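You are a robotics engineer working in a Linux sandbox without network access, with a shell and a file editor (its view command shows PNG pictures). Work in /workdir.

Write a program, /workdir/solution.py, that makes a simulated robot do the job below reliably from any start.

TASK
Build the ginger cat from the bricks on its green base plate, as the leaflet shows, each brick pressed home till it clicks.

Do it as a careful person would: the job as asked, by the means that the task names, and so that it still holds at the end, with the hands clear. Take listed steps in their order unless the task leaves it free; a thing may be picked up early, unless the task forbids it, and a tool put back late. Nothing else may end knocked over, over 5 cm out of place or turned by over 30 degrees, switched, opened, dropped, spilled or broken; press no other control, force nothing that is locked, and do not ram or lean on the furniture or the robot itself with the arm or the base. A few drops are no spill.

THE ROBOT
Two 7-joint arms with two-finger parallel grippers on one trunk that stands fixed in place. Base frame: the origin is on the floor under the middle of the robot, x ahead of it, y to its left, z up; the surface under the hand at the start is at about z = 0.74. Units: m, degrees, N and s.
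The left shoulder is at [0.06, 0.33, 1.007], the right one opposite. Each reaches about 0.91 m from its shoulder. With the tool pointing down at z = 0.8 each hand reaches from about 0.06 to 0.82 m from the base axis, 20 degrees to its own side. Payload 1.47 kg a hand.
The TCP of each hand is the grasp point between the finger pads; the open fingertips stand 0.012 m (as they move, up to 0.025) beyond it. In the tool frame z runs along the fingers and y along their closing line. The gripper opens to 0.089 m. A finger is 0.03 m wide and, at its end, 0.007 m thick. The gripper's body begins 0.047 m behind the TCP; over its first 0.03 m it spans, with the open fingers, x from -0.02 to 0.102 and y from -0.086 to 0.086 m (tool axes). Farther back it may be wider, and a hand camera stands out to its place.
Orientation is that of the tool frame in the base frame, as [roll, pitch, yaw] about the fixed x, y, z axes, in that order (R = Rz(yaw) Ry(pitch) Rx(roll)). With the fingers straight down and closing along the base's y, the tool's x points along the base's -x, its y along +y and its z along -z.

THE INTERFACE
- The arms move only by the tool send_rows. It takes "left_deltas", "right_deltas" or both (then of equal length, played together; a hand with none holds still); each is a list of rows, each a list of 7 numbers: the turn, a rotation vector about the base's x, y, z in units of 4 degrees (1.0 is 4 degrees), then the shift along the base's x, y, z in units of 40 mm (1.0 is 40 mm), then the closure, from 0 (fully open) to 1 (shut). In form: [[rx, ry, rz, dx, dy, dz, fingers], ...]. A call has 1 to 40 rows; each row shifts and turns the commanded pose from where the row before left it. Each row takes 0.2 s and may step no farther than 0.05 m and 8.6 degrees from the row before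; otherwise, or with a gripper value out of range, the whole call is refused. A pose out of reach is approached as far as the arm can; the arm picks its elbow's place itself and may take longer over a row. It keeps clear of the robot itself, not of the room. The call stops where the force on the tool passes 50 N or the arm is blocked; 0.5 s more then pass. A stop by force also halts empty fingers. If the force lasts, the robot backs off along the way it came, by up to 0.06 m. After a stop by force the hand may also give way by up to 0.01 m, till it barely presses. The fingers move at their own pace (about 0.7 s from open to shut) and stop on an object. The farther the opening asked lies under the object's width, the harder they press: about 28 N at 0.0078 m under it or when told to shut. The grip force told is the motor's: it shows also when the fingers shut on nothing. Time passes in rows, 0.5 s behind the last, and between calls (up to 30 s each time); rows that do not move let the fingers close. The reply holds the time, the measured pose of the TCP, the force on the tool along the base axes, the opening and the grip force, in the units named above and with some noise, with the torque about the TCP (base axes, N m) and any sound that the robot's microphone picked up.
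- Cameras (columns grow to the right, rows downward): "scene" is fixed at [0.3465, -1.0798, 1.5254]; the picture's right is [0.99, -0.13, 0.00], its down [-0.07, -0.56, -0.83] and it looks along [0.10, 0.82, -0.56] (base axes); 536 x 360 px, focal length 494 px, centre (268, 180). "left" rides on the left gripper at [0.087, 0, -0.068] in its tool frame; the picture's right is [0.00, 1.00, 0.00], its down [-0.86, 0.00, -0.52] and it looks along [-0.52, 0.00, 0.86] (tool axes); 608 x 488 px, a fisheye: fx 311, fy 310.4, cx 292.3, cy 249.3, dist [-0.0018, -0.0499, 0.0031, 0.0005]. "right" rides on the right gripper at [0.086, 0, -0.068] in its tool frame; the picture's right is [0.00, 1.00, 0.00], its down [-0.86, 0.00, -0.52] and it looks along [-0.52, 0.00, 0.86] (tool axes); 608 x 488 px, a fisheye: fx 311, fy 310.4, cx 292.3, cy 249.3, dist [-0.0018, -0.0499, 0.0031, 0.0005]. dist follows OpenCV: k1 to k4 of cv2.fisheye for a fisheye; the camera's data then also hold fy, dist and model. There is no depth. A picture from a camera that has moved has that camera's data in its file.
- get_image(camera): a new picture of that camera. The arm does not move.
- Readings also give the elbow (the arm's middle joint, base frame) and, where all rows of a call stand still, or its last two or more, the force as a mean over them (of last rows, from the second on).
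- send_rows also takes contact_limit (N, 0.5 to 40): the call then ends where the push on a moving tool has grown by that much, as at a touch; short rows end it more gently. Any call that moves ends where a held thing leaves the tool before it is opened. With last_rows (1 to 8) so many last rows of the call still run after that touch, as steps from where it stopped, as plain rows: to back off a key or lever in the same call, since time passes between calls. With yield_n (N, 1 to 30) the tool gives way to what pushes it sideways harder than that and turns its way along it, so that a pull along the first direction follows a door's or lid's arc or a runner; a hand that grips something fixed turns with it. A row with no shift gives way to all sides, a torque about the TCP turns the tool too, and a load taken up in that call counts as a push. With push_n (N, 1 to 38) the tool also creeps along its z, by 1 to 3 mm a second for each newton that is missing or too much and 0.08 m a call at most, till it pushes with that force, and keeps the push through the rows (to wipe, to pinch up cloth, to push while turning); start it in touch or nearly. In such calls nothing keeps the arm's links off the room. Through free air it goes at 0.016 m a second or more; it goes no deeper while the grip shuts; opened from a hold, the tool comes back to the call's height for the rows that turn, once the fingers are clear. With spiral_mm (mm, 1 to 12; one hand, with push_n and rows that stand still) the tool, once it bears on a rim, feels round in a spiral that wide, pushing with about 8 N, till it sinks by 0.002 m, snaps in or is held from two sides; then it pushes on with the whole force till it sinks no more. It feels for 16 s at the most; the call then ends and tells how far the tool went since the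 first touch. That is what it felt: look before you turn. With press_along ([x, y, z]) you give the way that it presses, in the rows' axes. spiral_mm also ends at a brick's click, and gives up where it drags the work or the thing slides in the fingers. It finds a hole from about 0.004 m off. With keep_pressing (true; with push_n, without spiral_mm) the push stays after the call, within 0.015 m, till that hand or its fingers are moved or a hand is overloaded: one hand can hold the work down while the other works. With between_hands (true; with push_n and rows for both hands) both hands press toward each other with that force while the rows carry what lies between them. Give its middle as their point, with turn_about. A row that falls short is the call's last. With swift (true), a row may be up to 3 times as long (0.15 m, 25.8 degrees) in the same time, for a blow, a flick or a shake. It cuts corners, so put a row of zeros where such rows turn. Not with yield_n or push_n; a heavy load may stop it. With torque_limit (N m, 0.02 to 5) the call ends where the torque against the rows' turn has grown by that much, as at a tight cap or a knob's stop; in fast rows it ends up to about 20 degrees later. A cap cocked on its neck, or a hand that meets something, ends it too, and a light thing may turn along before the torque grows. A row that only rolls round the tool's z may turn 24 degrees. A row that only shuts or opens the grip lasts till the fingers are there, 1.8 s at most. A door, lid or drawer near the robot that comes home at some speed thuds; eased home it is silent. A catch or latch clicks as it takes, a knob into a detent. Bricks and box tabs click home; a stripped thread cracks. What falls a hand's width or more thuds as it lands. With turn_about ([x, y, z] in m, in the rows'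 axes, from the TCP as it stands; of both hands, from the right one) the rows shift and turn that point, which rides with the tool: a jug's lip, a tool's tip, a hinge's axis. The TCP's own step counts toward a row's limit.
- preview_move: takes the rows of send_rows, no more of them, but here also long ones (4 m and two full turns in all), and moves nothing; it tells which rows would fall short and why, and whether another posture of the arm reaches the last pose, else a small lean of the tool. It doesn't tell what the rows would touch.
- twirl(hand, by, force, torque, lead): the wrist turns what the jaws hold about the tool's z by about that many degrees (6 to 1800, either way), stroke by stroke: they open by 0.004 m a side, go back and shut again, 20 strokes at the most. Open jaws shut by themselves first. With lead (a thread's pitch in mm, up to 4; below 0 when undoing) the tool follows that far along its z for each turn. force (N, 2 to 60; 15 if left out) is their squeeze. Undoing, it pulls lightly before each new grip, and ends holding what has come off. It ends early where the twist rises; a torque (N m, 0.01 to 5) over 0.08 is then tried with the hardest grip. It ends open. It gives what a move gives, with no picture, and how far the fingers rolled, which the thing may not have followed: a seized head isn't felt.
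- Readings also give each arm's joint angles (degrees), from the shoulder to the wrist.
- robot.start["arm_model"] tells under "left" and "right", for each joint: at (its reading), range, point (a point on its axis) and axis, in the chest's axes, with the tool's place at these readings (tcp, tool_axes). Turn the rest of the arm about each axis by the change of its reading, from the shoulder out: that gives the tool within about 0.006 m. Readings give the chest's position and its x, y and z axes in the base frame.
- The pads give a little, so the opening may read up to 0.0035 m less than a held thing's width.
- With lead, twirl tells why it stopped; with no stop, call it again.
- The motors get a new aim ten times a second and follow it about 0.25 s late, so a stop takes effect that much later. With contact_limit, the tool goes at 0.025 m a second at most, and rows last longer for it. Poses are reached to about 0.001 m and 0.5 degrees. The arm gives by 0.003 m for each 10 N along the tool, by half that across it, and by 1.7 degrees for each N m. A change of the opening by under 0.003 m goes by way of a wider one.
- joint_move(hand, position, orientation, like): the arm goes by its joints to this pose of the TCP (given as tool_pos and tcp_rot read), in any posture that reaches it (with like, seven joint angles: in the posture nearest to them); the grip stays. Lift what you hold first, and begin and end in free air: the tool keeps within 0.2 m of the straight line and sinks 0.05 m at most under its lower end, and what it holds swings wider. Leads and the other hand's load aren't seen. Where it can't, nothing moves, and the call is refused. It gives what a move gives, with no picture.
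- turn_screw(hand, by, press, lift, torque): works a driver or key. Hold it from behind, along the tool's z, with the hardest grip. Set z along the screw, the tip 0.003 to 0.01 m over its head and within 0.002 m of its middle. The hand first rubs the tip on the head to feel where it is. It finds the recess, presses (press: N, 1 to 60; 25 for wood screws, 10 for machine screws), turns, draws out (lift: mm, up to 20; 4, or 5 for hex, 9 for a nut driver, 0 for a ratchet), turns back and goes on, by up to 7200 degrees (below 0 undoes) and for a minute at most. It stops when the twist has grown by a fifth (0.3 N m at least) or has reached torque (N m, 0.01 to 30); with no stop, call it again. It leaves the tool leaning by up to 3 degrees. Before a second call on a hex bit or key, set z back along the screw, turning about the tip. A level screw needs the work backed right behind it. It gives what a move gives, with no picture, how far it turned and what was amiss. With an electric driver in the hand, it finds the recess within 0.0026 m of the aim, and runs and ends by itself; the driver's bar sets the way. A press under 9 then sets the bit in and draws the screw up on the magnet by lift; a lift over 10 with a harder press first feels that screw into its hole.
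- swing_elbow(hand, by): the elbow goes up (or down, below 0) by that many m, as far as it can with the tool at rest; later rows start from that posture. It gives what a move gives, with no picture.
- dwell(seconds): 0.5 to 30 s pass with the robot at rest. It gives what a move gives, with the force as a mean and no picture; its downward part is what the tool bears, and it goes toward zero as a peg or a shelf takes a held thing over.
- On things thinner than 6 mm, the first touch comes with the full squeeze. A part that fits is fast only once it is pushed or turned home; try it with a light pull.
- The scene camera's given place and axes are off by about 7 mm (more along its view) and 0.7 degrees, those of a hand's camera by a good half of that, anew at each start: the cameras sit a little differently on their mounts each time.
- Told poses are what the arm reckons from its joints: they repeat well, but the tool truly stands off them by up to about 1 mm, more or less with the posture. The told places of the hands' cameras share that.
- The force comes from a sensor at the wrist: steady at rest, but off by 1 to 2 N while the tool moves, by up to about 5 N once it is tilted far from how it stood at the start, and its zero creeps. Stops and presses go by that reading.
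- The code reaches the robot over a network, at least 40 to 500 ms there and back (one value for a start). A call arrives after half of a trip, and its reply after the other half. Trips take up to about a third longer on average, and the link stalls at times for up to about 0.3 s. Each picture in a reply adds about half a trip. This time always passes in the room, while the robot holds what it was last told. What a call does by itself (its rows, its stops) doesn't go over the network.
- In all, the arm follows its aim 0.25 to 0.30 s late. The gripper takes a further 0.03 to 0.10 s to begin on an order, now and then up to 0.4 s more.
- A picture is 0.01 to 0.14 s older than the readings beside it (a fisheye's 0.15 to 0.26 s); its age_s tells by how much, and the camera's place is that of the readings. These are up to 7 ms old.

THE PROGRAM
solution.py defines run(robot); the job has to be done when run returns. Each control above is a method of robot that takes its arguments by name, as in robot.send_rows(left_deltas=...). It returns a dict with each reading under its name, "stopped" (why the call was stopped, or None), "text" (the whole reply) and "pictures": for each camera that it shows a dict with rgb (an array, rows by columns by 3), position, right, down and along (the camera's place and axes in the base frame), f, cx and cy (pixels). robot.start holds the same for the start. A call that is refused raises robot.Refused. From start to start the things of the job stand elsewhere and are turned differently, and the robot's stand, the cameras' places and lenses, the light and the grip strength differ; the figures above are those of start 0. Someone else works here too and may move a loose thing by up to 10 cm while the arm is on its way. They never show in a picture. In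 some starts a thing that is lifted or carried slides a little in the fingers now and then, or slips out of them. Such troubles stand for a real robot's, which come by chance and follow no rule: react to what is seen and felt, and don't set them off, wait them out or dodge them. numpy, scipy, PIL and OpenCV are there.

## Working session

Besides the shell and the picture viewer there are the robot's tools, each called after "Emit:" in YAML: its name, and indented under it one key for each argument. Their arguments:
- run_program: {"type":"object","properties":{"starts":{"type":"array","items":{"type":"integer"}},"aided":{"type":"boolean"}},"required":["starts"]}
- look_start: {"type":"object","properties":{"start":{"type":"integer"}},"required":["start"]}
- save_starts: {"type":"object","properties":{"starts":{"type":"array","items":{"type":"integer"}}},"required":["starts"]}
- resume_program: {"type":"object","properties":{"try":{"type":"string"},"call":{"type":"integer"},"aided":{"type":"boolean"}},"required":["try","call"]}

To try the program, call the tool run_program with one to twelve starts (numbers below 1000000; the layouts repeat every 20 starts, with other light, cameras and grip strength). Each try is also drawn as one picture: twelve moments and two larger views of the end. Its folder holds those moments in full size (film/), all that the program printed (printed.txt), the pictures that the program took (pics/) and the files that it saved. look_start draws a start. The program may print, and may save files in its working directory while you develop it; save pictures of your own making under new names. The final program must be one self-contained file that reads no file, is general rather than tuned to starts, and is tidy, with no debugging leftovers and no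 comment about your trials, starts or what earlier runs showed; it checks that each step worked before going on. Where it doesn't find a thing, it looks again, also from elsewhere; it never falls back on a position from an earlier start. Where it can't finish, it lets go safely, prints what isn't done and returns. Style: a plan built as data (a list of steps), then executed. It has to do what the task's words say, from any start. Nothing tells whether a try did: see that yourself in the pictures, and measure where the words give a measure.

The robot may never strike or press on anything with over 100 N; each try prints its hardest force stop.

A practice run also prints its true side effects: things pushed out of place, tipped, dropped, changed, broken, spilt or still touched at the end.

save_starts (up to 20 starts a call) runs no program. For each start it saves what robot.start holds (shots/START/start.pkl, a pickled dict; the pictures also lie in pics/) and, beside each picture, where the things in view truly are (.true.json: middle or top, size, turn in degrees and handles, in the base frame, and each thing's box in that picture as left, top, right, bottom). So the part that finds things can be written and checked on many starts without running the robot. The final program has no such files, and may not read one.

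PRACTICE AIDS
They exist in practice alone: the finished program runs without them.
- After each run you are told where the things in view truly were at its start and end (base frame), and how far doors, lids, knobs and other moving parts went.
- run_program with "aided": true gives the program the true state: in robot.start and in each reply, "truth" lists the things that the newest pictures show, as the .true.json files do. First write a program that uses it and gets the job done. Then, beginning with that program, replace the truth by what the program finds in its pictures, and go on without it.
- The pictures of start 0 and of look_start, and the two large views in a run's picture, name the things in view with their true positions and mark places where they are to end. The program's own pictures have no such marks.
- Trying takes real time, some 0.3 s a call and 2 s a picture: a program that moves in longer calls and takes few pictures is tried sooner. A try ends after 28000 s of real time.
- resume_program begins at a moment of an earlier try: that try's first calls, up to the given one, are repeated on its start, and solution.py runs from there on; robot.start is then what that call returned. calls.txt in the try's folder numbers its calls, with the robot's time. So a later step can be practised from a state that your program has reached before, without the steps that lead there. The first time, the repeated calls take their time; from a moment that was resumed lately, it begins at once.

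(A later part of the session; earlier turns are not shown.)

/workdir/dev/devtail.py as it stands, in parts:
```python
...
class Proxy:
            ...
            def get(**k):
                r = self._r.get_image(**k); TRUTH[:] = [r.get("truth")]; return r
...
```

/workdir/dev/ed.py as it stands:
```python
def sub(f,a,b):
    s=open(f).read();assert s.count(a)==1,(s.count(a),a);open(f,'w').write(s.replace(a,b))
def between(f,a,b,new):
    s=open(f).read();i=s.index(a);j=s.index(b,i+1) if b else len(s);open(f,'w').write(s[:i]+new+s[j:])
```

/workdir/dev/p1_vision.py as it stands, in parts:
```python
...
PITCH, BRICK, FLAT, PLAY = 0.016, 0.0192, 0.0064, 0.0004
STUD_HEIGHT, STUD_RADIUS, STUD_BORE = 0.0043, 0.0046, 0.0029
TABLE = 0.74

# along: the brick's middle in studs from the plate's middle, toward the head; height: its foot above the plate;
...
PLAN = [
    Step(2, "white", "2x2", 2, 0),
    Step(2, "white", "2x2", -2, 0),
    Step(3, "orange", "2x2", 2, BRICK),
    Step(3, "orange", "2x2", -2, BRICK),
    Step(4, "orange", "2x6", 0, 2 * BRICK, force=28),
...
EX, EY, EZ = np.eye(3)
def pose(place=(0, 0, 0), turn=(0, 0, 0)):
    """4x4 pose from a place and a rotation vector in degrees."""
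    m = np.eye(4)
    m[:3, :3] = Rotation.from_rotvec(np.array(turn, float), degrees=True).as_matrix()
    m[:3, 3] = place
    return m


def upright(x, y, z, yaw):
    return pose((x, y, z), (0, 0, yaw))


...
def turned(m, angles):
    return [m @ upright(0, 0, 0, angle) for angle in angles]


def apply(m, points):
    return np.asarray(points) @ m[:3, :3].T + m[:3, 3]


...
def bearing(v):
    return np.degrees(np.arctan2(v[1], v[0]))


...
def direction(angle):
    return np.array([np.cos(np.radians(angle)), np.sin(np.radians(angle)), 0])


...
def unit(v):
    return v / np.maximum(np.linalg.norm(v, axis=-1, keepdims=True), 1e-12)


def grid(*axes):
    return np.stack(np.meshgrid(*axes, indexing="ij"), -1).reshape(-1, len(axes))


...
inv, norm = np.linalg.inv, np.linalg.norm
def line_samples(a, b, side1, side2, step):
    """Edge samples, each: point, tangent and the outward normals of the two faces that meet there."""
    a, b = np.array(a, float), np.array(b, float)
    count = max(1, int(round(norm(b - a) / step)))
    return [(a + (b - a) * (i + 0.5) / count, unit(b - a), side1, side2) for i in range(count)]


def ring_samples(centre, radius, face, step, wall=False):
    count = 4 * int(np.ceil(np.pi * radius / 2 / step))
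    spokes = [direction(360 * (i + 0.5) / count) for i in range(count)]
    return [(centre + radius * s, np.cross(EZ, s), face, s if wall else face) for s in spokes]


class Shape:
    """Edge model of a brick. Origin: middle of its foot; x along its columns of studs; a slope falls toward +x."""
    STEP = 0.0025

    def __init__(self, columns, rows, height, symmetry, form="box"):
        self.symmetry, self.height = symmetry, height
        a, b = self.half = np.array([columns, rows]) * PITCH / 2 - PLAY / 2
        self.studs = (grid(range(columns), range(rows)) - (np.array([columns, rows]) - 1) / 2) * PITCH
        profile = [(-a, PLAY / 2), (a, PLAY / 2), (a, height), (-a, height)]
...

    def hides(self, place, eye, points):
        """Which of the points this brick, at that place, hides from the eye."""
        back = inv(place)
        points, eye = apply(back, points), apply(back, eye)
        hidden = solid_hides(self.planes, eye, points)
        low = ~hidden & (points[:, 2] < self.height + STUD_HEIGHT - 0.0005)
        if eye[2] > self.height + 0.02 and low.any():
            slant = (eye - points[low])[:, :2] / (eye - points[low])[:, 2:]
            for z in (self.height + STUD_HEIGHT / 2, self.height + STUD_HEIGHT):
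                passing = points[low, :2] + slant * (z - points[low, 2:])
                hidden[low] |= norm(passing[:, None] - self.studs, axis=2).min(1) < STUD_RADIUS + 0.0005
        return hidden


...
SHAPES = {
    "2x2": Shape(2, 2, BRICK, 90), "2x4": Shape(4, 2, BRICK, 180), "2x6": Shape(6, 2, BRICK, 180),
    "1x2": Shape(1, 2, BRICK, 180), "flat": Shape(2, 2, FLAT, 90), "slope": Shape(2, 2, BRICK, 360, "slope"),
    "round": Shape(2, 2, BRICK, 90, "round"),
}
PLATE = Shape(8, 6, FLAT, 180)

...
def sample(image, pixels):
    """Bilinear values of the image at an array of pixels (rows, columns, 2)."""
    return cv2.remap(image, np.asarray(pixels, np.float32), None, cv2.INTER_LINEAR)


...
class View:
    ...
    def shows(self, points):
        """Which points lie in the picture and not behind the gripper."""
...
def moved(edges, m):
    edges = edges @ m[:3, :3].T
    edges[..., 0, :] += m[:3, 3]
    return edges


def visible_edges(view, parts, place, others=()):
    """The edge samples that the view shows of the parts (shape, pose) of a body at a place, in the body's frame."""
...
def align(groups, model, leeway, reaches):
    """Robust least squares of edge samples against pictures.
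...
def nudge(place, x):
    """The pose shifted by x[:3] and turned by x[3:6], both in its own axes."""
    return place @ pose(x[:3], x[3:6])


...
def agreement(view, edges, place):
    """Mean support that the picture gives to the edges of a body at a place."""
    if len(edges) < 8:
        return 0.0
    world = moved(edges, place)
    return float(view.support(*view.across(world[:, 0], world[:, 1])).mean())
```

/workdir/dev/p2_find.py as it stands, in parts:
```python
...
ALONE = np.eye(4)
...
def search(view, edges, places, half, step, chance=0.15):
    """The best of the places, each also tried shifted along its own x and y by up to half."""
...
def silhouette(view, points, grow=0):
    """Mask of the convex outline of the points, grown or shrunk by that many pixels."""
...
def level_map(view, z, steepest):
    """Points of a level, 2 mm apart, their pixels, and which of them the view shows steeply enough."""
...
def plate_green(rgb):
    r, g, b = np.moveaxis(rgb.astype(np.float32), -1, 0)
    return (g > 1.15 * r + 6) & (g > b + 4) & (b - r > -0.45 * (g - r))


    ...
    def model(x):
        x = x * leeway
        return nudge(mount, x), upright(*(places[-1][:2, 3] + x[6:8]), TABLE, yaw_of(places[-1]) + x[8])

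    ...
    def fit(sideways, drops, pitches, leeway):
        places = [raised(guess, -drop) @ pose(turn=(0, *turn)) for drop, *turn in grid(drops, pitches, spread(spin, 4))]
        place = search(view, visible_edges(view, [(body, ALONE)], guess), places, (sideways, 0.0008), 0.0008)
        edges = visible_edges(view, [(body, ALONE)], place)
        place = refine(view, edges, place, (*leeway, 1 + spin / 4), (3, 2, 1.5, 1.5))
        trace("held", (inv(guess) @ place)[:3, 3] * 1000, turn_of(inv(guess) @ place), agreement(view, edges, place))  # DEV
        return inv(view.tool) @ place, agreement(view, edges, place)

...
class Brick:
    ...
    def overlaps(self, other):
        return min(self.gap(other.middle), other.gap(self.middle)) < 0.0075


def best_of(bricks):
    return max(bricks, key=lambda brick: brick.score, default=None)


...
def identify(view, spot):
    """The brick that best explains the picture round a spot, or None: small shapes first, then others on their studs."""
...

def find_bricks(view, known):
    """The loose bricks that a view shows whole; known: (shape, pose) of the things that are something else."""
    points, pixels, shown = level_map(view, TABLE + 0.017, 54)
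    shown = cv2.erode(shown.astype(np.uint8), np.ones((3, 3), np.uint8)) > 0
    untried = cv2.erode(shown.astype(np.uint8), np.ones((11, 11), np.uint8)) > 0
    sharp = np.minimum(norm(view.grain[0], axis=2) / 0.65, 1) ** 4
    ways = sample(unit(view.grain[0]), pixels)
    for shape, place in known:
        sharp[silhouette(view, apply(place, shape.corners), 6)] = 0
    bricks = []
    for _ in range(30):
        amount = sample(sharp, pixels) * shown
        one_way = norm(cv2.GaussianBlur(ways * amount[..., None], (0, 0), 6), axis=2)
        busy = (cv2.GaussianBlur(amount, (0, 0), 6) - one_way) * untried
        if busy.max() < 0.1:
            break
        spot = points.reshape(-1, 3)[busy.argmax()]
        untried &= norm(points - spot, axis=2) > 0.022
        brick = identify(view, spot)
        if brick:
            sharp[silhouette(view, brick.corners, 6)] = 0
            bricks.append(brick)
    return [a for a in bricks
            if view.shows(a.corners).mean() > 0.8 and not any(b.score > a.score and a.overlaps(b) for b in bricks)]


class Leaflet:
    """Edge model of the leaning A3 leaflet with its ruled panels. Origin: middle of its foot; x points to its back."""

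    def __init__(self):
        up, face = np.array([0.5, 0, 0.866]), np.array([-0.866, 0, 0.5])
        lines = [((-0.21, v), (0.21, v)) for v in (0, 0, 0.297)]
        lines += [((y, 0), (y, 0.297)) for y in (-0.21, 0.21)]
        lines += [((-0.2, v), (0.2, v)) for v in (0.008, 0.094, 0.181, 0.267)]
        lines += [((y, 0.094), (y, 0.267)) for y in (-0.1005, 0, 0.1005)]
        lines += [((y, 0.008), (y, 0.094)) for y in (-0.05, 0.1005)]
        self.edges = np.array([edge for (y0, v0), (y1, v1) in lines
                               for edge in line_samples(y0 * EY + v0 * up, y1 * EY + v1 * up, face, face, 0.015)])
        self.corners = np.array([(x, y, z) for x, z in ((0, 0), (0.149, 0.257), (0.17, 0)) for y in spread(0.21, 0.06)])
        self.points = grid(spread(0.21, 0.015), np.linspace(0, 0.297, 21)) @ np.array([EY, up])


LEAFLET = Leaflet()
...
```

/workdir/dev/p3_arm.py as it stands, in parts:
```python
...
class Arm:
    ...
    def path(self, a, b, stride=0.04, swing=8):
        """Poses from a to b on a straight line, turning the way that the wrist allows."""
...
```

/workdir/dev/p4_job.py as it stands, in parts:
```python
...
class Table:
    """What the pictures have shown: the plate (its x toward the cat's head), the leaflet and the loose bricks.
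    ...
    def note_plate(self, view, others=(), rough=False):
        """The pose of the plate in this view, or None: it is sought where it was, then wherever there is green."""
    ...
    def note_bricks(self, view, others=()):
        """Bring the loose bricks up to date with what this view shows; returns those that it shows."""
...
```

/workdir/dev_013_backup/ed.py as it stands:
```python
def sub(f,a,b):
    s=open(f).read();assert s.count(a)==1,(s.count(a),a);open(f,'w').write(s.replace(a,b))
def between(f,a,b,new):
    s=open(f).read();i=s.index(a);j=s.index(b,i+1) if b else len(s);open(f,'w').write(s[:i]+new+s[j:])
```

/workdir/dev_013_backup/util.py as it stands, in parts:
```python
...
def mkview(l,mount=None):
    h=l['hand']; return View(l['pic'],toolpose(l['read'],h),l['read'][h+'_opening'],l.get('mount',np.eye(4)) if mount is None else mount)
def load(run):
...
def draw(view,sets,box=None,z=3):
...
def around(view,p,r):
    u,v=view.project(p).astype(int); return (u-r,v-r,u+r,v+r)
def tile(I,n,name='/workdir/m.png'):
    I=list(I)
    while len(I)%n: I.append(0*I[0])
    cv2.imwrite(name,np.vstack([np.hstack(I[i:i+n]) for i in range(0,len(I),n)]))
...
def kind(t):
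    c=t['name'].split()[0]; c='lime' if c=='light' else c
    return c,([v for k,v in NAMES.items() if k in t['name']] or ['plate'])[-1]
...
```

```bash
cd /workdir; grep -h "==\|gripped\|!" runs/017_start16/trace.txt | cut -c1-150 | head -40
```

```text
34/13 == white 2x2 of panel 2
41/14 gripped 0.0317 28.3 [0.20 0.00 0.30] [-0.45 0.38 -0.05] [0.20 0.40 -0.20]
58/17    ! right (heard: click) [0.378 -0.128 0.777] [-1.60 0.10 16.10] 0.0317
62/18 == white 2x2 of panel 2
68/19 gripped 0.0317 28 [-0.10 0.00 0.50] [0.04 -0.33 -0.46] [0.30 0.10 0.16]
84/22    ! right (heard: click) [0.424 -0.082 0.778] [0.90 1.10 11.50] 0.0317
88/23 == orange 2x2 of panel 3
94/24 gripped 0.0317 27.9 [-0.40 0.10 0.40] [-0.23 0.15 -0.50] [-0.00 0.00 -0.07]
110/27    ! right (heard: click) [0.378 -0.127 0.794] [-0.60 0.50 10.00] 0.0317
114/28 == orange 2x2 of panel 3
120/29 gripped 0.0317 28.3 [0.00 0.10 0.50] [-0.44 -0.45 0.04] [-0.00 -0.10 -0.14]
136/32    ! right (heard: click) [0.424 -0.081 0.794] [0.80 0.60 10.30] 0.0317
140/33 == orange 2x6 of panel 4
148/34 gripped 0.0317 28 [-0.30 0.10 0.90] [0.36 -0.05 0.13] [-0.10 0.10 -0.06]
165/37    ! right (heard: click) [0.401 -0.103 0.813] [0.20 0.70 22.80] 0.0317
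169/38 == drop 1x2 x
176/39 gripped 0.0317 27.9 [-0.80 -0.20 0.30] [-0.21 -0.62 -0.97] [-0.10 -0.10 0.11]
182/40    ! left (heard: thud) [0.510 0.201 0.860] [-0.60 -0.20 0.20] 0.0624
188/42 == drop round x
196/43 gripped 0.0317 27.7 [-0.60 0.10 0.60] [0.70 -0.12 -0.35] [0.10 0.00 0.20]
211/46 == drop 2x4 x
218/47 gripped 0.0317 27.5 [-0.80 -0.10 0.80] [-0.18 0.54 -0.88] [0.00 -0.10 0.15]
226/48    ! right (heard: thud) [0.469 -0.339 0.869] [-0.40 -0.40 1.10] 0.0624
232/50 == drop 1x2 x
240/51 gripped 0.0317 28.3 [-0.20 -0.10 0.10] [-0.23 -0.33 -1.08] [0.10 -0.10 -0.14]
248/52    ! left (heard: thud) [0.530 0.101 0.869] [-0.20 -0.10 0.00] 0.0624
254/54 == drop slope x
260/55 gripped 0.032 27.6 [-0.30 0.00 0.00] [0.25 -0.27 -0.83] [0.10 -0.10 0.15]
277/58 == drop slope x
282/59 == drop flat x
291/60 gripped 0.0317 28.3 [-0.90 -0.10 0.80] [-0.33 -0.13 -0.42] [-0.00 0.20 0.09]
299/61    ! right (heard: thud) [0.590 -0.060 0.869] [-0.90 -0.40 0.30] 0.062
305/63 == drop 2x2 x
313/64 gripped 0.0317 28.1 [-0.70 -0.80 3.00] [-0.73 -0.05 -0.95] [0.40 0.10 0.28]
320/65    ! right (heard: thud, thud) [0.376 -0.077 0.869] [-0.70 -0.10 0.80] 0.0624
326/67 == drop 2x2 x
336/68 gripped 0.0337 27.9 [-0.50 0.50 0.20] [0.25 -0.44 -0.31] [0.02 0.02 -0.08]
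342/69    ! left (heard: thud) [0.455 0.137 0.869] [-0.40 0.30 0.20] 0.062
348/71 == drop 2x2 x
354/72 gripped 0.0317 28 [-0.50 0.60 0.20] [-0.45 0.08 -0.17] [0.00 -0.20 0.11]
```

```bash
cd /workdir; grep -h -B3 -A2 "stopped" runs/017_start7/trace.txt runs/016_start113/trace.txt runs/016_start104/trace.txt| cut -c1-260; echo; sed -n '/^348/,$p' runs/017_start16/trace.txt | cut -c1-150 | head -16; sed -n 354,360p runs/017_start16/calls.txt | cut -c1-200; cd dev; cat > t22.py <<'E'
from util import *
L=load('017_start16')
for i in range(70,80):
    print(i,L[i]['call'],[(t['centre'],t['tilt']) for t in L[i]['truth'] if 'centre' in t and kind(t)==('orange','2x2') and t['centre'][2]<.77])
E
python t22.py; for d in ../runs/01[3567]_*; do awk '/gripped/{n=0} / plate /{n++} /SLID/{printf "%d ", n}' $d/trace.txt; done
```

```text
437/89 close-up [0.35 0.16 0.06] -0.48 0.62 room 0.0661 [-34.60 -0.65 -4.68 7.87 31.43]
440/89 gripped 0.0315 28.2 [0.30 0.40 0.20] [0.64 -0.14 0.03] [-0.20 0.10 0.17]
441/90 held [0.14 -0.15 -0.01] [0.00 -0.00 -0.09] 0.289
443/90    ! left (heard: thud stopped in row 14 (left hand): the held thing left the tool; the commanded pose is now the measured one) [0.530 0.220 0.888] [0.20 0.30 0.10] 0
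445/90    gap [-1.30 -0.30 -0.40] [-0.10 -0.10 -0.30]
445/90    gap [-0.80 -0.30 -0.40] [-0.10 -0.10 -0.30]
--
111/26 gripped 0.0316 28.4 [-0.20 0.60 0.60] [0.53 -1.15 -0.66] [-0.00 0.20 0.05]
112/27 held [0.17 -0.03 -0.01] [-0.00 -0.02 -0.11] 0.681
113/27    gap [0.52 -1.20 0.26] [-0.14 0.14 -0.05]
114/27    ! right (stopped in row 11 (right hand): the held thing left the tool; the commanded pose is now the measured one) [0.483 -0.408 0.814] [0.30 0.60 0.50] 0
114/27 MISHAP the right arm was stopped: stopped in row 11 (right hand): the held thing left the tool; the commanded pose is now the measured one
114/27 == orange 2x2 of panel 3
115/27 way 1.95 right (orange 2x2) [0.487 -0.494 0.749] twist 235 158 lean [0.00 0.00]
--
264/50 gripped 0.0316 28 [0.70 0.20 0.20] [0.12 1.01 -1.28] [0.10 -0.00 -0.06]
265/51 held [0.42 0.48 -0.02] [-0.00 -0.03 0.25] 0.406
266/51    gap [-0.83 -0.41 0.88] [0.03 -0.10 0.06]
267/51    ! right (heard: thud stopped in row 16 (right hand): the held thing left the tool; the commanded pose is now the measured one) [0.489 -0.097 0.872] [0.50 0.30 0.00] 0
267/51 MISHAP the right arm was stopped: stopped in row 16 (right hand): the held thing left the tool; the commanded pose is now the measured one
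267/51 == brown 2x2 of panel 5
268/51    gap [-1.10 -1.40 0.50] [-0.30 -0.20 -0.20]

348/71 == drop 2x2 x
349/71 way 5.9 left (orange 2x2) [0.549 0.038 0.750] twist 75.9 None lean [0.00 0.00]
351/72 close-up [0.28 -0.17 -0.05] -0.234 0.666 room 0.042 [-28.91 -2.85 36.53 12.24 -17.01]
352/72    gap [0.86 0.17 -0.33] [0.14 -0.14 -0.11]
354/72 gripped 0.0317 28 [-0.50 0.60 0.20] [-0.45 0.08 -0.17] [0.00 -0.20 0.11]
355/73 held [0.30 0.06 -0.01] [0.01 0.01 -0.31] 0.555
357/73    gap [0.90 0.40 0.20] [0.00 0.20 -0.30]
358/73    gap [-0.30 -0.90 0.80] [-0.20 0.00 -0.40]
358/73    gap [-0.30 -0.80 0.80] [-0.20 0.00 -0.40]
362/75    gap [-0.80 -0.80 0.60] [-0.20 0.10 -0.30]
362/75    gap [-0.80 -0.80 0.60] [-0.20 0.10 -0.30]
367/77    gap [0.300 -0.700 0.900] [0.00 0.10 -0.30]
367/77    gap [0.300 -0.700 0.800] [0.00 0.10 -0.30]
369/78    gap [0.90 -0.80 -0.20] [-0.00 0.00 -0.30]
369/78    gap [0.80 -0.80 -0.20] [0.00 -0.00 -0.30]
371/79    gap [0.10 -1.10 -0.30] [-0.00 0.00 -0.30]
354 825.8 s send_rows
355 826.1 s get_image
356 828.1 s send_rows
357 833.1 s send_rows
358 837.7 s send_rows
359 838.1 s get_image
360 841.1 s send_rows
70 346 [([0.549, 0.038, 0.752], 0), ([0.541, -0.243, 0.752], 0), ([0.402, -0.514, 0.016], 90)]
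71 348 [([0.549, 0.038, 0.752], 0), ([0.541, -0.243, 0.752], 0), ([0.402, -0.514, 0.016], 90)]
72 351 [([0.549, 0.038, 0.752], 0), ([0.541, -0.243, 0.752], 0), ([0.402, -0.514, 0.016], 90)]
73 355 [([0.549, 0.037, 0.752], 0), ([0.541, -0.243, 0.752], 0), ([0.402, -0.514, 0.016], 90)]
74 359 [([0.548, 0.037, 0.752], 0), ([0.541, -0.243, 0.752], 0), ([0.402, -0.514, 0.016], 90)]
75 361 [([0.548, 0.037, 0.752], 0), ([0.541, -0.243, 0.752], 0), ([0.402, -0.514, 0.016], 90)]
76 363 [([0.548, 0.037, 0.752], 0), ([0.541, -0.243, 0.752], 0), ([0.402, -0.514, 0.016], 90)]
77 366 [([0.548, 0.037, 0.752], 0), ([0.541, -0.243, 0.752], 0), ([0.402, -0.514, 0.016], 90)]
78 368 [([0.548, 0.037, 0.752], 0), ([0.541, -0.243, 0.752], 0), ([0.402, -0.514, 0.016], 90)]
79 370 [([0.548, 0.037, 0.752], 0), ([0.541, -0.243, 0.752], 0), ([0.402, -0.514, 0.016], 90)]
0 0 0 0 0 0 0 0 6 0 1 0 1 0 0 1 0 2 0 2 0 0 0 0 0 0 0 0 
```

```bash
cd /workdir; grep -n "outline" dev/p[0-9]_*.py; python - <<'E'
import sys; sys.path.insert(0,'dev')
from ed import *
f='dev/p1_vision.py'
sub(f,'''STUD_HEIGHT, STUD_RADIUS, STUD_BORE = 0.0043, 0.0046, 0.0029
''','''STUD_HEIGHT, STUD_RADIUS, STUD_BORE = 0.0043, 0.0046, 0.0029
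WALL, TUBE_RADIUS, TUBE_BORE = 0.003, 0.0065, 0.0042
''')
between(f,'class Shape:','    def hides(','''def lattice(columns, rows):
    return (grid(range(columns), range(rows)) - (np.array([columns, rows]) - 1) / 2) * PITCH


class Shape:
    """Edge model of a brick. Origin: middle of its foot; x along its columns of studs; a slope falls toward +x."""
    STEP = 0.0025

    def __init__(self, columns, rows, height, symmetry, form="box"):
        self.symmetry, self.height, self.studs = symmetry, height, lattice(columns, rows)
        a, b = self.half = np.array([columns, rows]) * PITCH / 2 - PLAY / 2
        profile = [(-a, PLAY / 2), (a, PLAY / 2), (a, height), (-a, height)]
        if form == "slope":
            profile[2:3] = [(a, 0.004), (0, height)]
            self.studs = self.studs[self.studs[:, 0] < 0]
        profile = np.array([(x, 0, z) for x, z in profile])
        normals = unit(np.cross(EY, np.roll(profile, -1, 0) - profile))
        planes = [(*n, n @ p) for n, p in zip(normals, profile)] + [(*EY, b), (*-EY, b)]
        corners = [p + s * b * EY for p in profile for s in (-1, 1)]
        edges = []
        if form == "round":
            edges += ring_samples(0 * EZ, a, -EZ, self.STEP, True) + ring_samples(height * EZ, a, EZ, self.STEP, True)
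            planes += [(*direction(t), a) for t in range(15, 360, 30)]
            corners = [a * direction(t) + z * EZ for t in range(0, 360, 30) for z in (0, height)]
            underside = ring_samples(0 * EZ, a - WALL, -EZ, self.STEP)
        else:
            for i, p in enumerate(profile):
                edges += line_samples(p - b * EY, p + b * EY, normals[i], normals[i - 1], self.STEP)
                for side in (-EY, EY):
                    edges += line_samples(profile[i - 1] + b * side, p + b * side, normals[i - 1], side, self.STEP)
            rim = np.array([(1, 1, 0), (-1, 1, 0), (-1, -1, 0), (1, -1, 0)]) * (a - WALL, b - WALL, 0)
            underside = [edge for i in range(4) for edge in line_samples(rim[i - 1], rim[i], -EZ, -EZ, self.STEP)]
        for (x, y), radius in product(self.studs, (STUD_RADIUS, STUD_BORE)):
            edges += ring_samples(np.array([x, y, height + STUD_HEIGHT]), radius, EZ, self.STEP, radius == STUD_RADIUS)
        for (x, y), radius in product(lattice(columns - 1, rows - 1), (TUBE_RADIUS, TUBE_BORE)):
            underside += ring_samples(np.array([x, y, 0]), radius, -EZ, self.STEP)
        self.edges = np.array(edges if form == "base" else edges + underside)
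        self.faces, self.planes, self.corners = np.array([*normals, EY, -EY]), np.array(planes), np.array(corners)
        self.middle = np.array([0, 0, height / 2])

''')
sub(f,'PLATE = Shape(8, 6, FLAT, 180)','PLATE = Shape(8, 6, FLAT, 180, "base")')
f='dev/p2_find.py'
between(f,'def find_bricks(view, known):','class Leaflet:','''def sharpness(view):
    return np.minimum(norm(view.grain[0], axis=2) / 0.65, 1) ** 4


def blank(view, sharp, things):
    for shape, place in things:
        sharp[silhouette(view, apply(place, shape.corners), 6)] = 0


def busy_spots(view, sharp, least, count):
    """Spots just over the table round which sharp edges run several ways, the busiest first."""
    points, pixels, shown = level_map(view, TABLE + 0.017, 54)
    shown = cv2.erode(shown.astype(np.uint8), np.ones((3, 3), np.uint8)) > 0
    untried = cv2.erode(shown.astype(np.uint8), np.ones((11, 11), np.uint8)) > 0
    ways = sample(unit(view.grain[0]), pixels)
    for _ in range(count):
        amount = sample(sharp, pixels) * shown
        one_way = norm(cv2.GaussianBlur(ways * amount[..., None], (0, 0), 6), axis=2)
        busy = (cv2.GaussianBlur(amount, (0, 0), 6) - one_way) * untried
        if busy.max() < least:
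            return
        spot = points.reshape(-1, 3)[busy.argmax()]
        untried &= norm(points - spot, axis=2) > 0.022
        yield spot


def find_bricks(view, known):
    """The upright loose bricks that a view shows whole; known: (shape, pose) of the things that are something else."""
    sharp, bricks = sharpness(view), []
    blank(view, sharp, known)
    for spot in busy_spots(view, sharp, 0.1, 30):
        brick = identify(view, spot)
        if brick:
            blank(view, sharp, [(brick.body, brick.place)])
            bricks.append(brick)
    return [a for a in bricks
            if view.shows(a.corners).mean() > 0.8 and not any(b.score > a.score and a.overlaps(b) for b in bricks)]


def grounded(body, turn):
    """The pose of a brick that is turned so, with its middle over the origin and its lowest point level with it."""
    m = pose(turn=turn)
    return pose((*-apply(m, body.middle)[:2], -apply(m, body.edges[:, 0])[:, 2].min())) @ m


def resting_poses(body):
    """The different ways in which a brick can lie on one of its faces."""
    return [grounded(body, np.degrees(np.arccos(-face[2])) * direction(bearing(face) + 90))
            for face in body.faces if abs(face[2]) == 1 or bearing(face) % 360 < body.symmetry]


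def stray_spots(view, model, known):
    """Spots on the table and on the model where a view may show a fallen brick."""
    plate, sharp = model[0][1], sharpness(view)
    blank(view, sharp, model)
    foreign = silhouette(view, apply(plate, PLATE.corners), -2) & ~plate_green(view.rgb)
    sharp[cv2.morphologyEx(foreign.astype(np.uint8), cv2.MORPH_OPEN, np.ones((7, 7), np.uint8)) > 0] = 1
    blank(view, sharp, model[1:] + known)
    spots = []
    for spot in busy_spots(view, sharp, 0.04, 6):
        outside = max(abs(apply(inv(plate), spot)[:2]) - PLATE.half)
        spots += [(*spot[:2], TABLE)] * (outside > -0.01) + [(*spot[:2], TABLE + FLAT + STUD_HEIGHT)] * (outside < 0.02)
    if norm(view.eye - plate[:3, 3]) < 0.35:
        points = np.concatenate([apply(place, shape.edges[:, 0]) for shape, place in model])
        for spot in apply(plate, grid(np.arange(-3, 4) * PITCH, [0], [0])):
            spots.append((*spot[:2], points[norm(points[:, :2] - spot[:2], axis=1) < 0.012, 2].max()))
    return spots


def fit_stray(views, shape, spot, solids):
    """Score, agreement and pose of a brick that lies near a spot on any face, as the views show it together."""
    body, fits = SHAPES[shape], []
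    half, step = 0.004 + body.half.max(), 0.002
    leeway = (0.003, 0.003, 0.004, 6, 6, 5) if len(views) > 1 else (0.003, 0.003, 0.001, 3, 3, 5)
    for view, lying in product(views, resting_poses(body)):
        few = moved(body.edges, lying)[::1 + len(body.edges) // 160]
        guess = search(view, few, turned(upright(*spot, 0), range(0, 360, 10)), (half, half), step)
        groups = [(each, visible_edges(each, [(body, lying)], guess, solids)) for each in views]
        place = nudge(guess, align(groups, lambda x: [(nudge(guess, x), each.camera) for each in views], leeway, (4, 3, 2, 1.5)))
        count = sum(len(edges) for _, edges in groups)
        quality = sum(len(edges) * agreement(each, edges, place) for each, edges in groups) / max(count, 1)
        fits.append((count * (quality - 0.25), quality, place @ lying))
    return max(fits, key=lambda fit: fit[0])


''')
E
cat > dev/t23.py <<'E'
from util import *
I=[]
for s,i,k,c in [(12,77,'2x2',(.394,-.028)),(0,50,'2x4',(.404,-.2)),(18,73,'flat',(.609,.092)),(18,65,'1x2',(.495,.121)),(12,65,'2x2',(.363,.227)),(0,46,'2x6',(.461,.242))]:
    l=load(f'017_start{s}')[i]; v=mkview(l); t=time.time()
    sc,q,p=fit_stray([v],k,(c[0]+.005,c[1]-.004,TABLE),[]); print(k,sc,q,apply(p,SHAPES[k].middle),np.degrees(np.arccos(p[2,2])),time.time()-t)
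    I.append(draw(v,[(visible_edges(v,[(SHAPES[k],ALONE)],p),p)],around(v,np.r_[c,.755],42),5))
tile(I,3)
E
cd dev; OMP_NUM_THREADS=1 python t23.py
```

```text
dev/p1_vision.py:156:        outline = len(edges)
dev/p1_vision.py:161:        self.outline = np.arange(len(edges)) < outline
dev/p2_find.py:34:    """Mask of the convex outline of the points, grown or shrunk by that many pixels."""
2x2 68.59989023208618 0.8032249212265015 [ 0.393 -0.029  0.754] 179.63016361475312 0.3888571262359619
2x4 140.0998165011406 0.7521498799324036 [ 0.404 -0.2    0.754] 179.33493652943102 1.1551556587219238
flat 61.43582510948181 0.6438193917274475 [0.609 0.092 0.748] 179.04394645618547 0.33124518394470215
1x2 36.07972168922424 0.6144416332244873 [0.496 0.123 0.748] 90.00906067436264 0.3289341926574707
2x2 31.423598051071167 0.4226571321487427 [0.362 0.228 0.756] 90.45535134896792 0.3706858158111572
2x6 -13.559915125370026 0.1415206789970398 [0.476 0.195 0.788] 89.37059215867832 2.773636817932129
```

View /workdir/m.png

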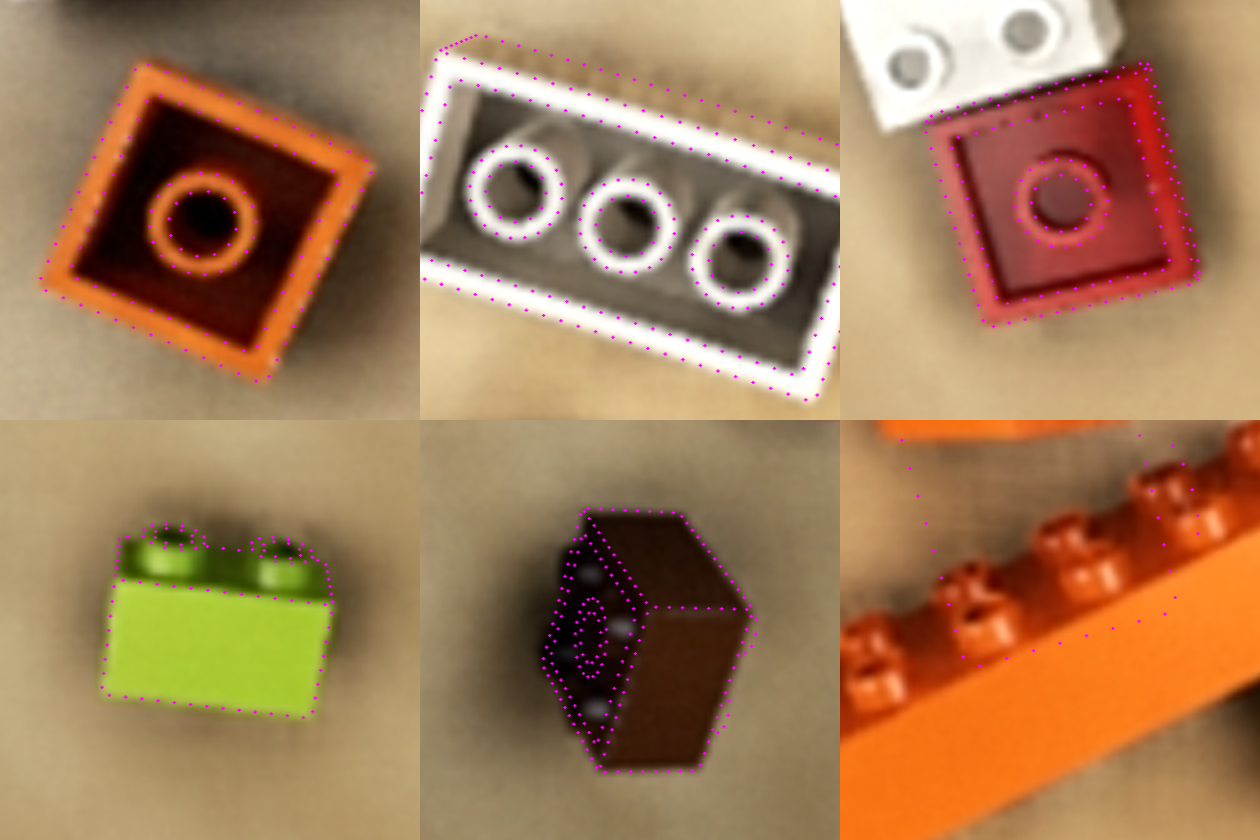

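```bash
cd /workdir; python - <<'E'
import sys; sys.path.insert(0,'dev')
from ed import *
f='dev/p2_find.py'
between(f,'def fit_stray(','class Leaflet:','''def fit_stray(views, shape, spot, solids):
    """The brick of this shape that lies near a spot, on any of its faces, as the views show it together."""
    body, fits = SHAPES[shape], []
    half, turn = 0.004 + body.half.max(), 0.16 / body.half.max()
    leeway = (0.003, 0.003, 0.004, 6, 6, 5) if len(views) > 1 else (0.003, 0.003, 0.001, 3, 3, 5)

    def fit(lying, place):
        for reaches in ((4, 3), (2, 1.5)):
            groups = [(view, visible_edges(view, [(body, lying)], place, solids)) for view in views]
            place = nudge(place, align(groups, lambda x: [(nudge(place, x), view.camera) for view in views], leeway, reaches))
        count = sum(len(edges) for _, edges in groups)
        quality = sum(len(edges) * agreement(view, edges, place) for view, edges in groups) / max(count, 1)
        return Stray(count * (quality - 0.2), quality, place @ lying)

    for view, lying in product(views, resting_poses(body)):
        few = moved(body.edges, lying)[::1 + len(body.edges) // 160]
        guess = search(view, few, turned(upright(*spot, 0), np.arange(0, 360, turn)), (half, half), 0.002)
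        fits += [fit(lying, place) for place in turned(guess, (0, 180))]
    return best_of(fits)


''')
sub(f,'def grounded(','''Stray = namedtuple("Stray", "score agreement place")


def grounded(''')
E
cat > dev/t24.py <<'E'
from util import *
def isstray(t):
    if 'centre' not in t or 'base plate' in t['name'] or 'leaflet' in t['name'] or t['centre'][2]<.7: return False
    z=t['foot_top_z'][0]
    return t.get('tilt',0)>2 or (abs(z-TABLE)>.0015 and not any(abs(z-TABLE-FLAT-st.height)<.0015 for st in PLAN))
def err(k,p,t):
    b=SHAPES[k]; return norm(apply(p,(0,0,(b.height+STUD_HEIGHT)/2))-t['centre'])*1000, np.degrees(np.arccos(p[2,2]))-t['tilt']
if __name__=='__main__':
  for s in sys.argv[1:]:
    L=load(f'017_start{s}'); R={}; false=[]
    for i,l in enumerate(L):
        if not l['tag']: continue
        v=mkview(l); T=Table(); T.plate,T.leaflet,T.built=l['plate'],l['leaflet'],PLAN[:l['built']]
        T.note_plate(v); seen=T.note_bricks(v)
        S=[t for t in l['truth'] if isstray(t)]
        for b in seen:
            for t in S:
                if norm((b.middle-t['centre'])[:2])<.02: print('  taken as upright',s,i,kind(t),t['tilt'],t['centre'],'->',b.kind,'%.2f %.2f d%.2f'%(b.agreement,b.studs,b.distance))
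        known=[(b.body,b.place) for b in seen]; model=T.model(T.built)
        spots=stray_spots(v,model,known+[(LEAFLET,T.leaflet)])
        for t in S:
            c=np.array(t['centre']); k=kind(t)[1]
            if norm((c-v.eye)[:2])>1.1*(v.eye-c)[2] or not v.shows(c+grid([-.02,.02],[-.02,.02],[0])).all(): continue
            near=[p for p in spots if norm((c-p)[:2])<.04 and abs(p[2]-t['foot_top_z'][0])<.015]
            f=best_of(fit_stray([v],k,p,model[1:]+known) for p in near)
            R.setdefault((k,round(c[0],2),round(c[1],2),t['tilt'],t['foot_top_z'][0]),[]).append((norm(c-v.eye),v,f,t,model[1:]+known))
    for key,r in R.items():
        r.sort(key=lambda x:x[0]); t=r[0][3]
        print(s,key,' '.join('%.2f:'%d+('-' if f is None else '%.2f/%.0f(%.0f)'%(f.agreement,f.score,err(key[0],f.place,t)[0])) for d,v,f,t,_ in r[:6]),end='')
        if len(r)>1:
            f=fit_stray([x[1] for x in r[:3]],key[0],(*t['centre'][:2],max(t['foot_top_z'][0],TABLE)),r[0][4]); print(' => %.2f/%.0f err %.1f %.0f'%(f.agreement,f.score,*err(key[0],f.place,t)),end='')
        print()
E
cd dev; (OMP_NUM_THREADS=1 python t24.py 0 3 7 > /tmp/a.txt 2>&1 & OMP_NUM_THREADS=1 python t24.py 12 16 18 > /tmp/b.txt 2>&1; wait; cat /tmp/a.txt /tmp/b.txt)
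```

```text
Traceback (most recent call last):
  File "/workdir/dev/t24.py", line 20, in <module>
    spots=stray_spots(v,model,known+[(LEAFLET,T.leaflet)])
  File "/workdir/dev/p2_find.py", line 300, in stray_spots
    spots += [(*spot[:2], TABLE)] * (outside > -0.01) + [(*spot[:2], TABLE + FLAT + STUD_HEIGHT)] * (outside < 0.02)
             ~~~~~~~~~~~~~~~~~~~~~^~~~~~~~~~~~~~~~~~~
TypeError: can't multiply sequence by non-int of type 'numpy.bool'
Traceback (most recent call last):
  File "/workdir/dev/t24.py", line 20, in <module>
    spots=stray_spots(v,model,known+[(LEAFLET,T.leaflet)])
  File "/workdir/dev/p2_find.py", line 300, in stray_spots
    spots += [(*spot[:2], TABLE)] * (outside > -0.01) + [(*spot[:2], TABLE + FLAT + STUD_HEIGHT)] * (outside < 0.02)
             ~~~~~~~~~~~~~~~~~~~~~^~~~~~~~~~~~~~~~~~~
TypeError: can't multiply sequence by non-int of type 'numpy.bool'
```

```bash
cd /workdir; python - <<'E'
import sys; sys.path.insert(0,'dev')
from ed import *
f='dev/p2_find.py'
sub(f,'''        spots += [(*spot[:2], TABLE)] * (outside > -0.01) + [(*spot[:2], TABLE + FLAT + STUD_HEIGHT)] * (outside < 0.02)
''','''        if outside > -0.01:
            spots.append((*spot[:2], TABLE))
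        if outside < 0.02:
            spots.append((*spot[:2], TABLE + FLAT + STUD_HEIGHT))
''')
E
cd dev; (OMP_NUM_THREADS=1 python t24.py 0 3 7 > /tmp/a.txt 2>&1 & OMP_NUM_THREADS=1 python t24.py 12 16 18 > /tmp/b.txt 2>&1; wait; cat /tmp/a.txt /tmp/b.txt)
```

```text
Still running in the background as job /tmp/bash_jobs.1000/be4cad44d3a5 (pid 5419).
```

```bash
cat /tmp/a.txt /tmp/b.txt | cut -c1-200
```

```text
  taken as upright 0 51 ('white', '2x4') 180 [0.404, -0.2, 0.752] -> ('white', '2x4') 0.31 0.17 d0.24
  taken as upright 0 55 ('lime', '1x2') 1 [0.454, 0.07, 0.762] -> ('lime', '1x2') 0.48 0.45 d0.26
  taken as upright 0 59 ('white', '2x4') 180 [0.404, -0.2, 0.752] -> ('lime', '1x2') 0.40 0.48 d0.29
  taken as upright 0 59 ('red', 'flat') 1 [0.521, 0.118, 0.756] -> ('red', 'flat') 0.33 0.26 d0.35
  taken as upright 0 63 ('white', '2x4') 180 [0.404, -0.2, 0.752] -> ('brown', '2x2') 0.30 0.33 d0.23
  taken as upright 0 64 ('white', '2x4') 180 [0.404, -0.2, 0.752] -> ('white', 'round') 0.32 0.32 d0.43
  taken as upright 0 64 ('lime', '1x2') 90 [0.668, 0.136, 0.748] -> ('lime', '1x2') 0.31 0.32 d0.32
0 ('1x2', np.float64(0.67), np.float64(0.14), 90, 0.74) 0.21:0.46/25(9) 0.22:0.51/31(0) 0.26:0.49/34(4) 0.27:0.62/42(0) 0.28:- 0.33:- => 0.51/86 err 0.3 1
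0 ('1x2', np.float64(0.45), np.float64(0.07), 1, 0.75) 0.20:0.60/43(1) 0.20:0.60/40(1) 0.20:0.60/43(1) 0.24:- 0.25:0.60/31(1) 0.26:0.49/29(0) => 0.59/121 err 1.2 -0
0 ('2x6', np.float64(0.46), np.float64(0.24), 90, 0.74) 0.22:0.45/28(93) 0.22:0.57/71(1) 0.25:- 0.26:0.47/106(1) 0.27:0.48/105(0) 0.30:0.44/89(0) => 0.46/185 err 0.5 -0
0 ('2x4', np.float64(0.4), np.float64(-0.2), 180, 0.74) 0.22:0.75/154(1) 0.23:0.79/150(1) 0.24:- 0.26:0.73/159(1) 0.26:0.71/153(1) 0.28:0.69/142(1) => 0.75/456 err 0.7 -1
0 ('flat', np.float64(0.52), np.float64(0.12), 1, 0.75) 0.21:0.61/61(1) 0.21:0.52/48(1) 0.26:0.54/45(1) 0.26:0.55/52(1) 0.35:0.28/13(13) => 0.56/159 err 0.7 0
  taken as upright 3 68 ('white', '2x4') 180 [0.71, -0.129, 0.752] -> ('lime', '1x2') 0.42 0.53 d0.26
  taken as upright 3 69 ('white', '2x4') 180 [0.71, -0.129, 0.752] -> ('white', '2x4') 0.39 0.21 d0.23
  taken as upright 3 72 ('white', '2x4') 180 [0.71, -0.129, 0.752] -> ('white', '2x4') 0.32 0.26 d0.30
  taken as upright 3 97 ('white', '2x4') 180 [0.71, -0.129, 0.752] -> ('white', 'round') 0.31 0.28 d0.36
  taken as upright 3 98 ('orange', '2x2') 90 [0.585, -0.218, 0.756] -> ('orange', 'slope') 0.41 0.17 d0.45
3 ('flat', np.float64(0.48), np.float64(-0.05), 0, 0.751) 0.22:0.53/50(9) 0.22:0.53/40(1) 0.22:0.51/46(0) 0.23:- 0.24:- 0.26:- => 0.52/130 err 1.3 1
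3 ('2x4', np.float64(0.71), np.float64(-0.13), 180, 0.74) 0.23:- 0.26:0.76/151(1) 0.30:- 0.36:- 0.36:- => 0.71/415 err 0.8 -1
3 ('1x2', np.float64(0.41), np.float64(-0.09), 0, 0.751) 0.22:0.52/34(0) 0.22:- 0.23:0.55/42(1) 0.24:- 0.24:0.56/44(11) 0.25:- => 0.53/100 err 0.4 1
3 ('2x2', np.float64(0.58), np.float64(-0.22), 90, 0.74) 0.23:0.31/20(16) 0.26:0.58/69(1) 0.29:0.31/20(20) 0.31:0.47/50(1) 0.32:0.40/32(4) => 0.57/139 err 1.0 -1
3 ('2x2', np.float64(0.49), np.float64(-0.33), 90, 0.74) 0.23:0.48/52(1) 0.23:0.42/37(1) 0.26:0.48/44(4) 0.36:0.57/58(0) => 0.44/126 err 0.5 -0
3 ('1x2', np.float64(0.41), np.float64(-0.17), 90, 0.74) 0.28:- 0.29:- 0.33:0.48/20(1) => 0.49/79 err 0.6 -1
  taken as upright 7 63 ('red', 'flat') 180 [0.587, -0.173, 0.745] -> ('red', 'flat') 0.35 0.18 d0.23
7 ('1x2', np.float64(0.43), np.float64(0.01), 90, 0.74) 0.22:0.69/26(4) 0.22:0.68/26(5) 0.22:- 0.24:0.54/33(1) 0.25:0.58/45(1) 0.27:- => 0.64/95 err 2.4 -4
7 ('flat', np.float64(0.59), np.float64(-0.17), 180, 0.74) 0.23:- 0.24:0.65/63(1) 0.24:0.53/52(3) 0.25:0.61/63(1) 0.25:0.67/73(1) 0.27:0.55/49(1) => 0.61/182 err 1.2 -0
7 ('1x2', np.float64(0.58), np.float64(-0.14), 132, 0.737) 0.21:0.50/16(6) 0.23:0.37/20(31) 0.24:0.50/31(3) 0.27:0.33/14(41) 0.28:0.38/21(38) 0.28:0.52/34(3) => 0.44/66 err 4.4 -37
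7 ('2x2', np.float64(0.54), np.float64(-0.04), 0, 0.751) 0.20:0.60/50(1) 0.21:0.60/65(1) 0.24:0.50/48(1) 0.24:0.62/77(0) 0.26:0.50/43(2) 0.27:- => 0.56/161 err 0.9 0
  taken as upright 12 77 ('orange', '2x2') 180 [0.394, -0.028, 0.752] -> ('orange', '2x2') 0.43 0.24 d0.21
  taken as upright 12 78 ('orange', '2x2') 180 [0.394, -0.028, 0.752] -> ('orange', 'slope') 0.34 0.18 d0.23
  taken as upright 12 81 ('white', '2x2') 180 [0.316, 0.278, 0.752] -> ('lime', '1x2') 0.36 0.25 d0.27
  taken as upright 12 82 ('orange', '2x2') 180 [0.394, -0.028, 0.752] -> ('orange', 'slope') 0.36 0.31 d0.29
  taken as upright 12 82 ('white', '2x2') 180 [0.316, 0.278, 0.752] -> ('white', '2x2') 0.34 0.25 d0.24
  taken as upright 12 83 ('orange', '2x2') 180 [0.394, -0.028, 0.752] -> ('red', 'flat') 0.39 0.27 d0.32
  taken as upright 12 84 ('orange', '2x2') 180 [0.394, -0.028, 0.752] -> ('brown', '2x2') 0.42 0.21 d0.27
  taken as upright 12 86 ('orange', '2x2') 180 [0.394, -0.028, 0.752] -> ('brown', '2x2') 0.43 0.21 d0.28
  taken as upright 12 87 ('white', '2x2') 180 [0.316, 0.278, 0.752] -> ('red', 'flat') 0.31 0.20 d0.37
  taken as upright 12 88 ('white', '2x2') 180 [0.316, 0.278, 0.752] -> ('lime', '1x2') 0.38 0.32 d0.31
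12 ('slope', np.float64(0.61), np.float64(-0.14), 90, 0.74) 0.22:- 0.25:0.41/29(1) 0.28:0.61/64(1) => 0.56/164 err 0.7 1
12 ('2x2', np.float64(0.36), np.float64(0.23), 90, 0.74) 0.21:0.42/37(0) 0.24:0.65/45(1) 0.26:0.48/42(1) 0.27:0.44/41(0) 0.28:0.42/37(1) 0.31:0.45/45(3) => 0.47/110 err 0.8 0
12 ('2x2', np.float64(0.39), np.float64(-0.03), 180, 0.74) 0.21:- 0.22:0.75/85(1) 0.28:0.70/87(1) 0.28:0.22/3(32) 0.30:0.55/61(1) => 0.75/244 err 1.1 -1
12 ('2x2', np.float64(0.32), np.float64(0.28), 180, 0.74) 0.24:- 0.26:- 0.30:- 0.36:- => 0.70/239 err 0.3 -1
  taken as upright 16 62 ('red', 'flat') 180 [0.717, -0.034, 0.745] -> ('red', 'flat') 0.32 0.15 d0.26
  taken as upright 16 74 ('red', 'flat') 180 [0.717, -0.034, 0.745] -> ('red', 'flat') 0.39 0.18 d0.39
16 ('1x2', np.float64(0.54), np.float64(0.2), 90, 0.74) 0.22:0.68/26(1) 0.22:0.28/9(12) 0.23:0.60/35(5) 0.24:0.55/41(1) 0.26:0.56/27(5) 0.27:0.46/29(0) => 0.61/104 err 0.3 -2
16 ('flat', np.float64(0.72), np.float64(-0.03), 180, 0.74) 0.26:- 0.38:0.59/55(1) => 0.64/93 err 1.3 -1
  taken as upright 18 78 ('lime', '1x2') 90 [0.495, 0.121, 0.748] -> ('lime', '1x2') 0.33 0.15 d0.24
  taken as upright 18 85 ('red', 'flat') 180 [0.609, 0.092, 0.745] -> ('orange', 'slope') 0.33 0.30 d0.27
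  taken as upright 18 86 ('red', 'flat') 180 [0.609, 0.092, 0.745] -> ('red', 'flat') 0.34 0.20 d0.28
  taken as upright 18 90 ('lime', '1x2') 90 [0.495, 0.121, 0.748] -> ('lime', '1x2') 0.31 0.15 d0.33
  taken as upright 18 98 ('red', 'flat') 180 [0.609, 0.092, 0.745] -> ('red', 'flat') 0.38 0.26 d0.33
  taken as upright 18 102 ('lime', '1x2') 90 [0.495, 0.121, 0.748] -> ('lime', '1x2') 0.38 0.16 d0.27
18 ('1x2', np.float64(0.5), np.float64(0.12), 90, 0.74) 0.21:0.68/25(1) 0.22:0.64/32(1) 0.23:0.64/32(1) 0.23:0.62/41(1) 0.24:0.61/49(1) 0.24:0.48/20(1) => 0.60/87 err 1.5 2
18 ('flat', np.float64(0.61), np.float64(0.09), 180, 0.74) 0.21:0.76/70(1) 0.22:0.63/64(0) 0.26:0.72/74(1) 0.28:- 0.29:0.42/31(3) 0.31:0.54/47(3) => 0.68/199 err 0.5 -1
18 ('2x2', np.float64(0.58), np.float64(-0.04), 90, 0.74) 0.26:0.54/60(1) 0.28:0.53/63(1) 0.29:0.53/62(1) 0.33:0.62/76(1) => 0.54/186 err 1.2 1
18 ('1x2', np.float64(0.65), np.float64(0.27), 90, 0.74) 0.24:0.63/45(1) 0.25:0.55/42(1) 0.25:0.65/52(1) 0.31:0.64/51(2) 0.36:0.50/36(1) => 0.60/137 err 0.9 1
```

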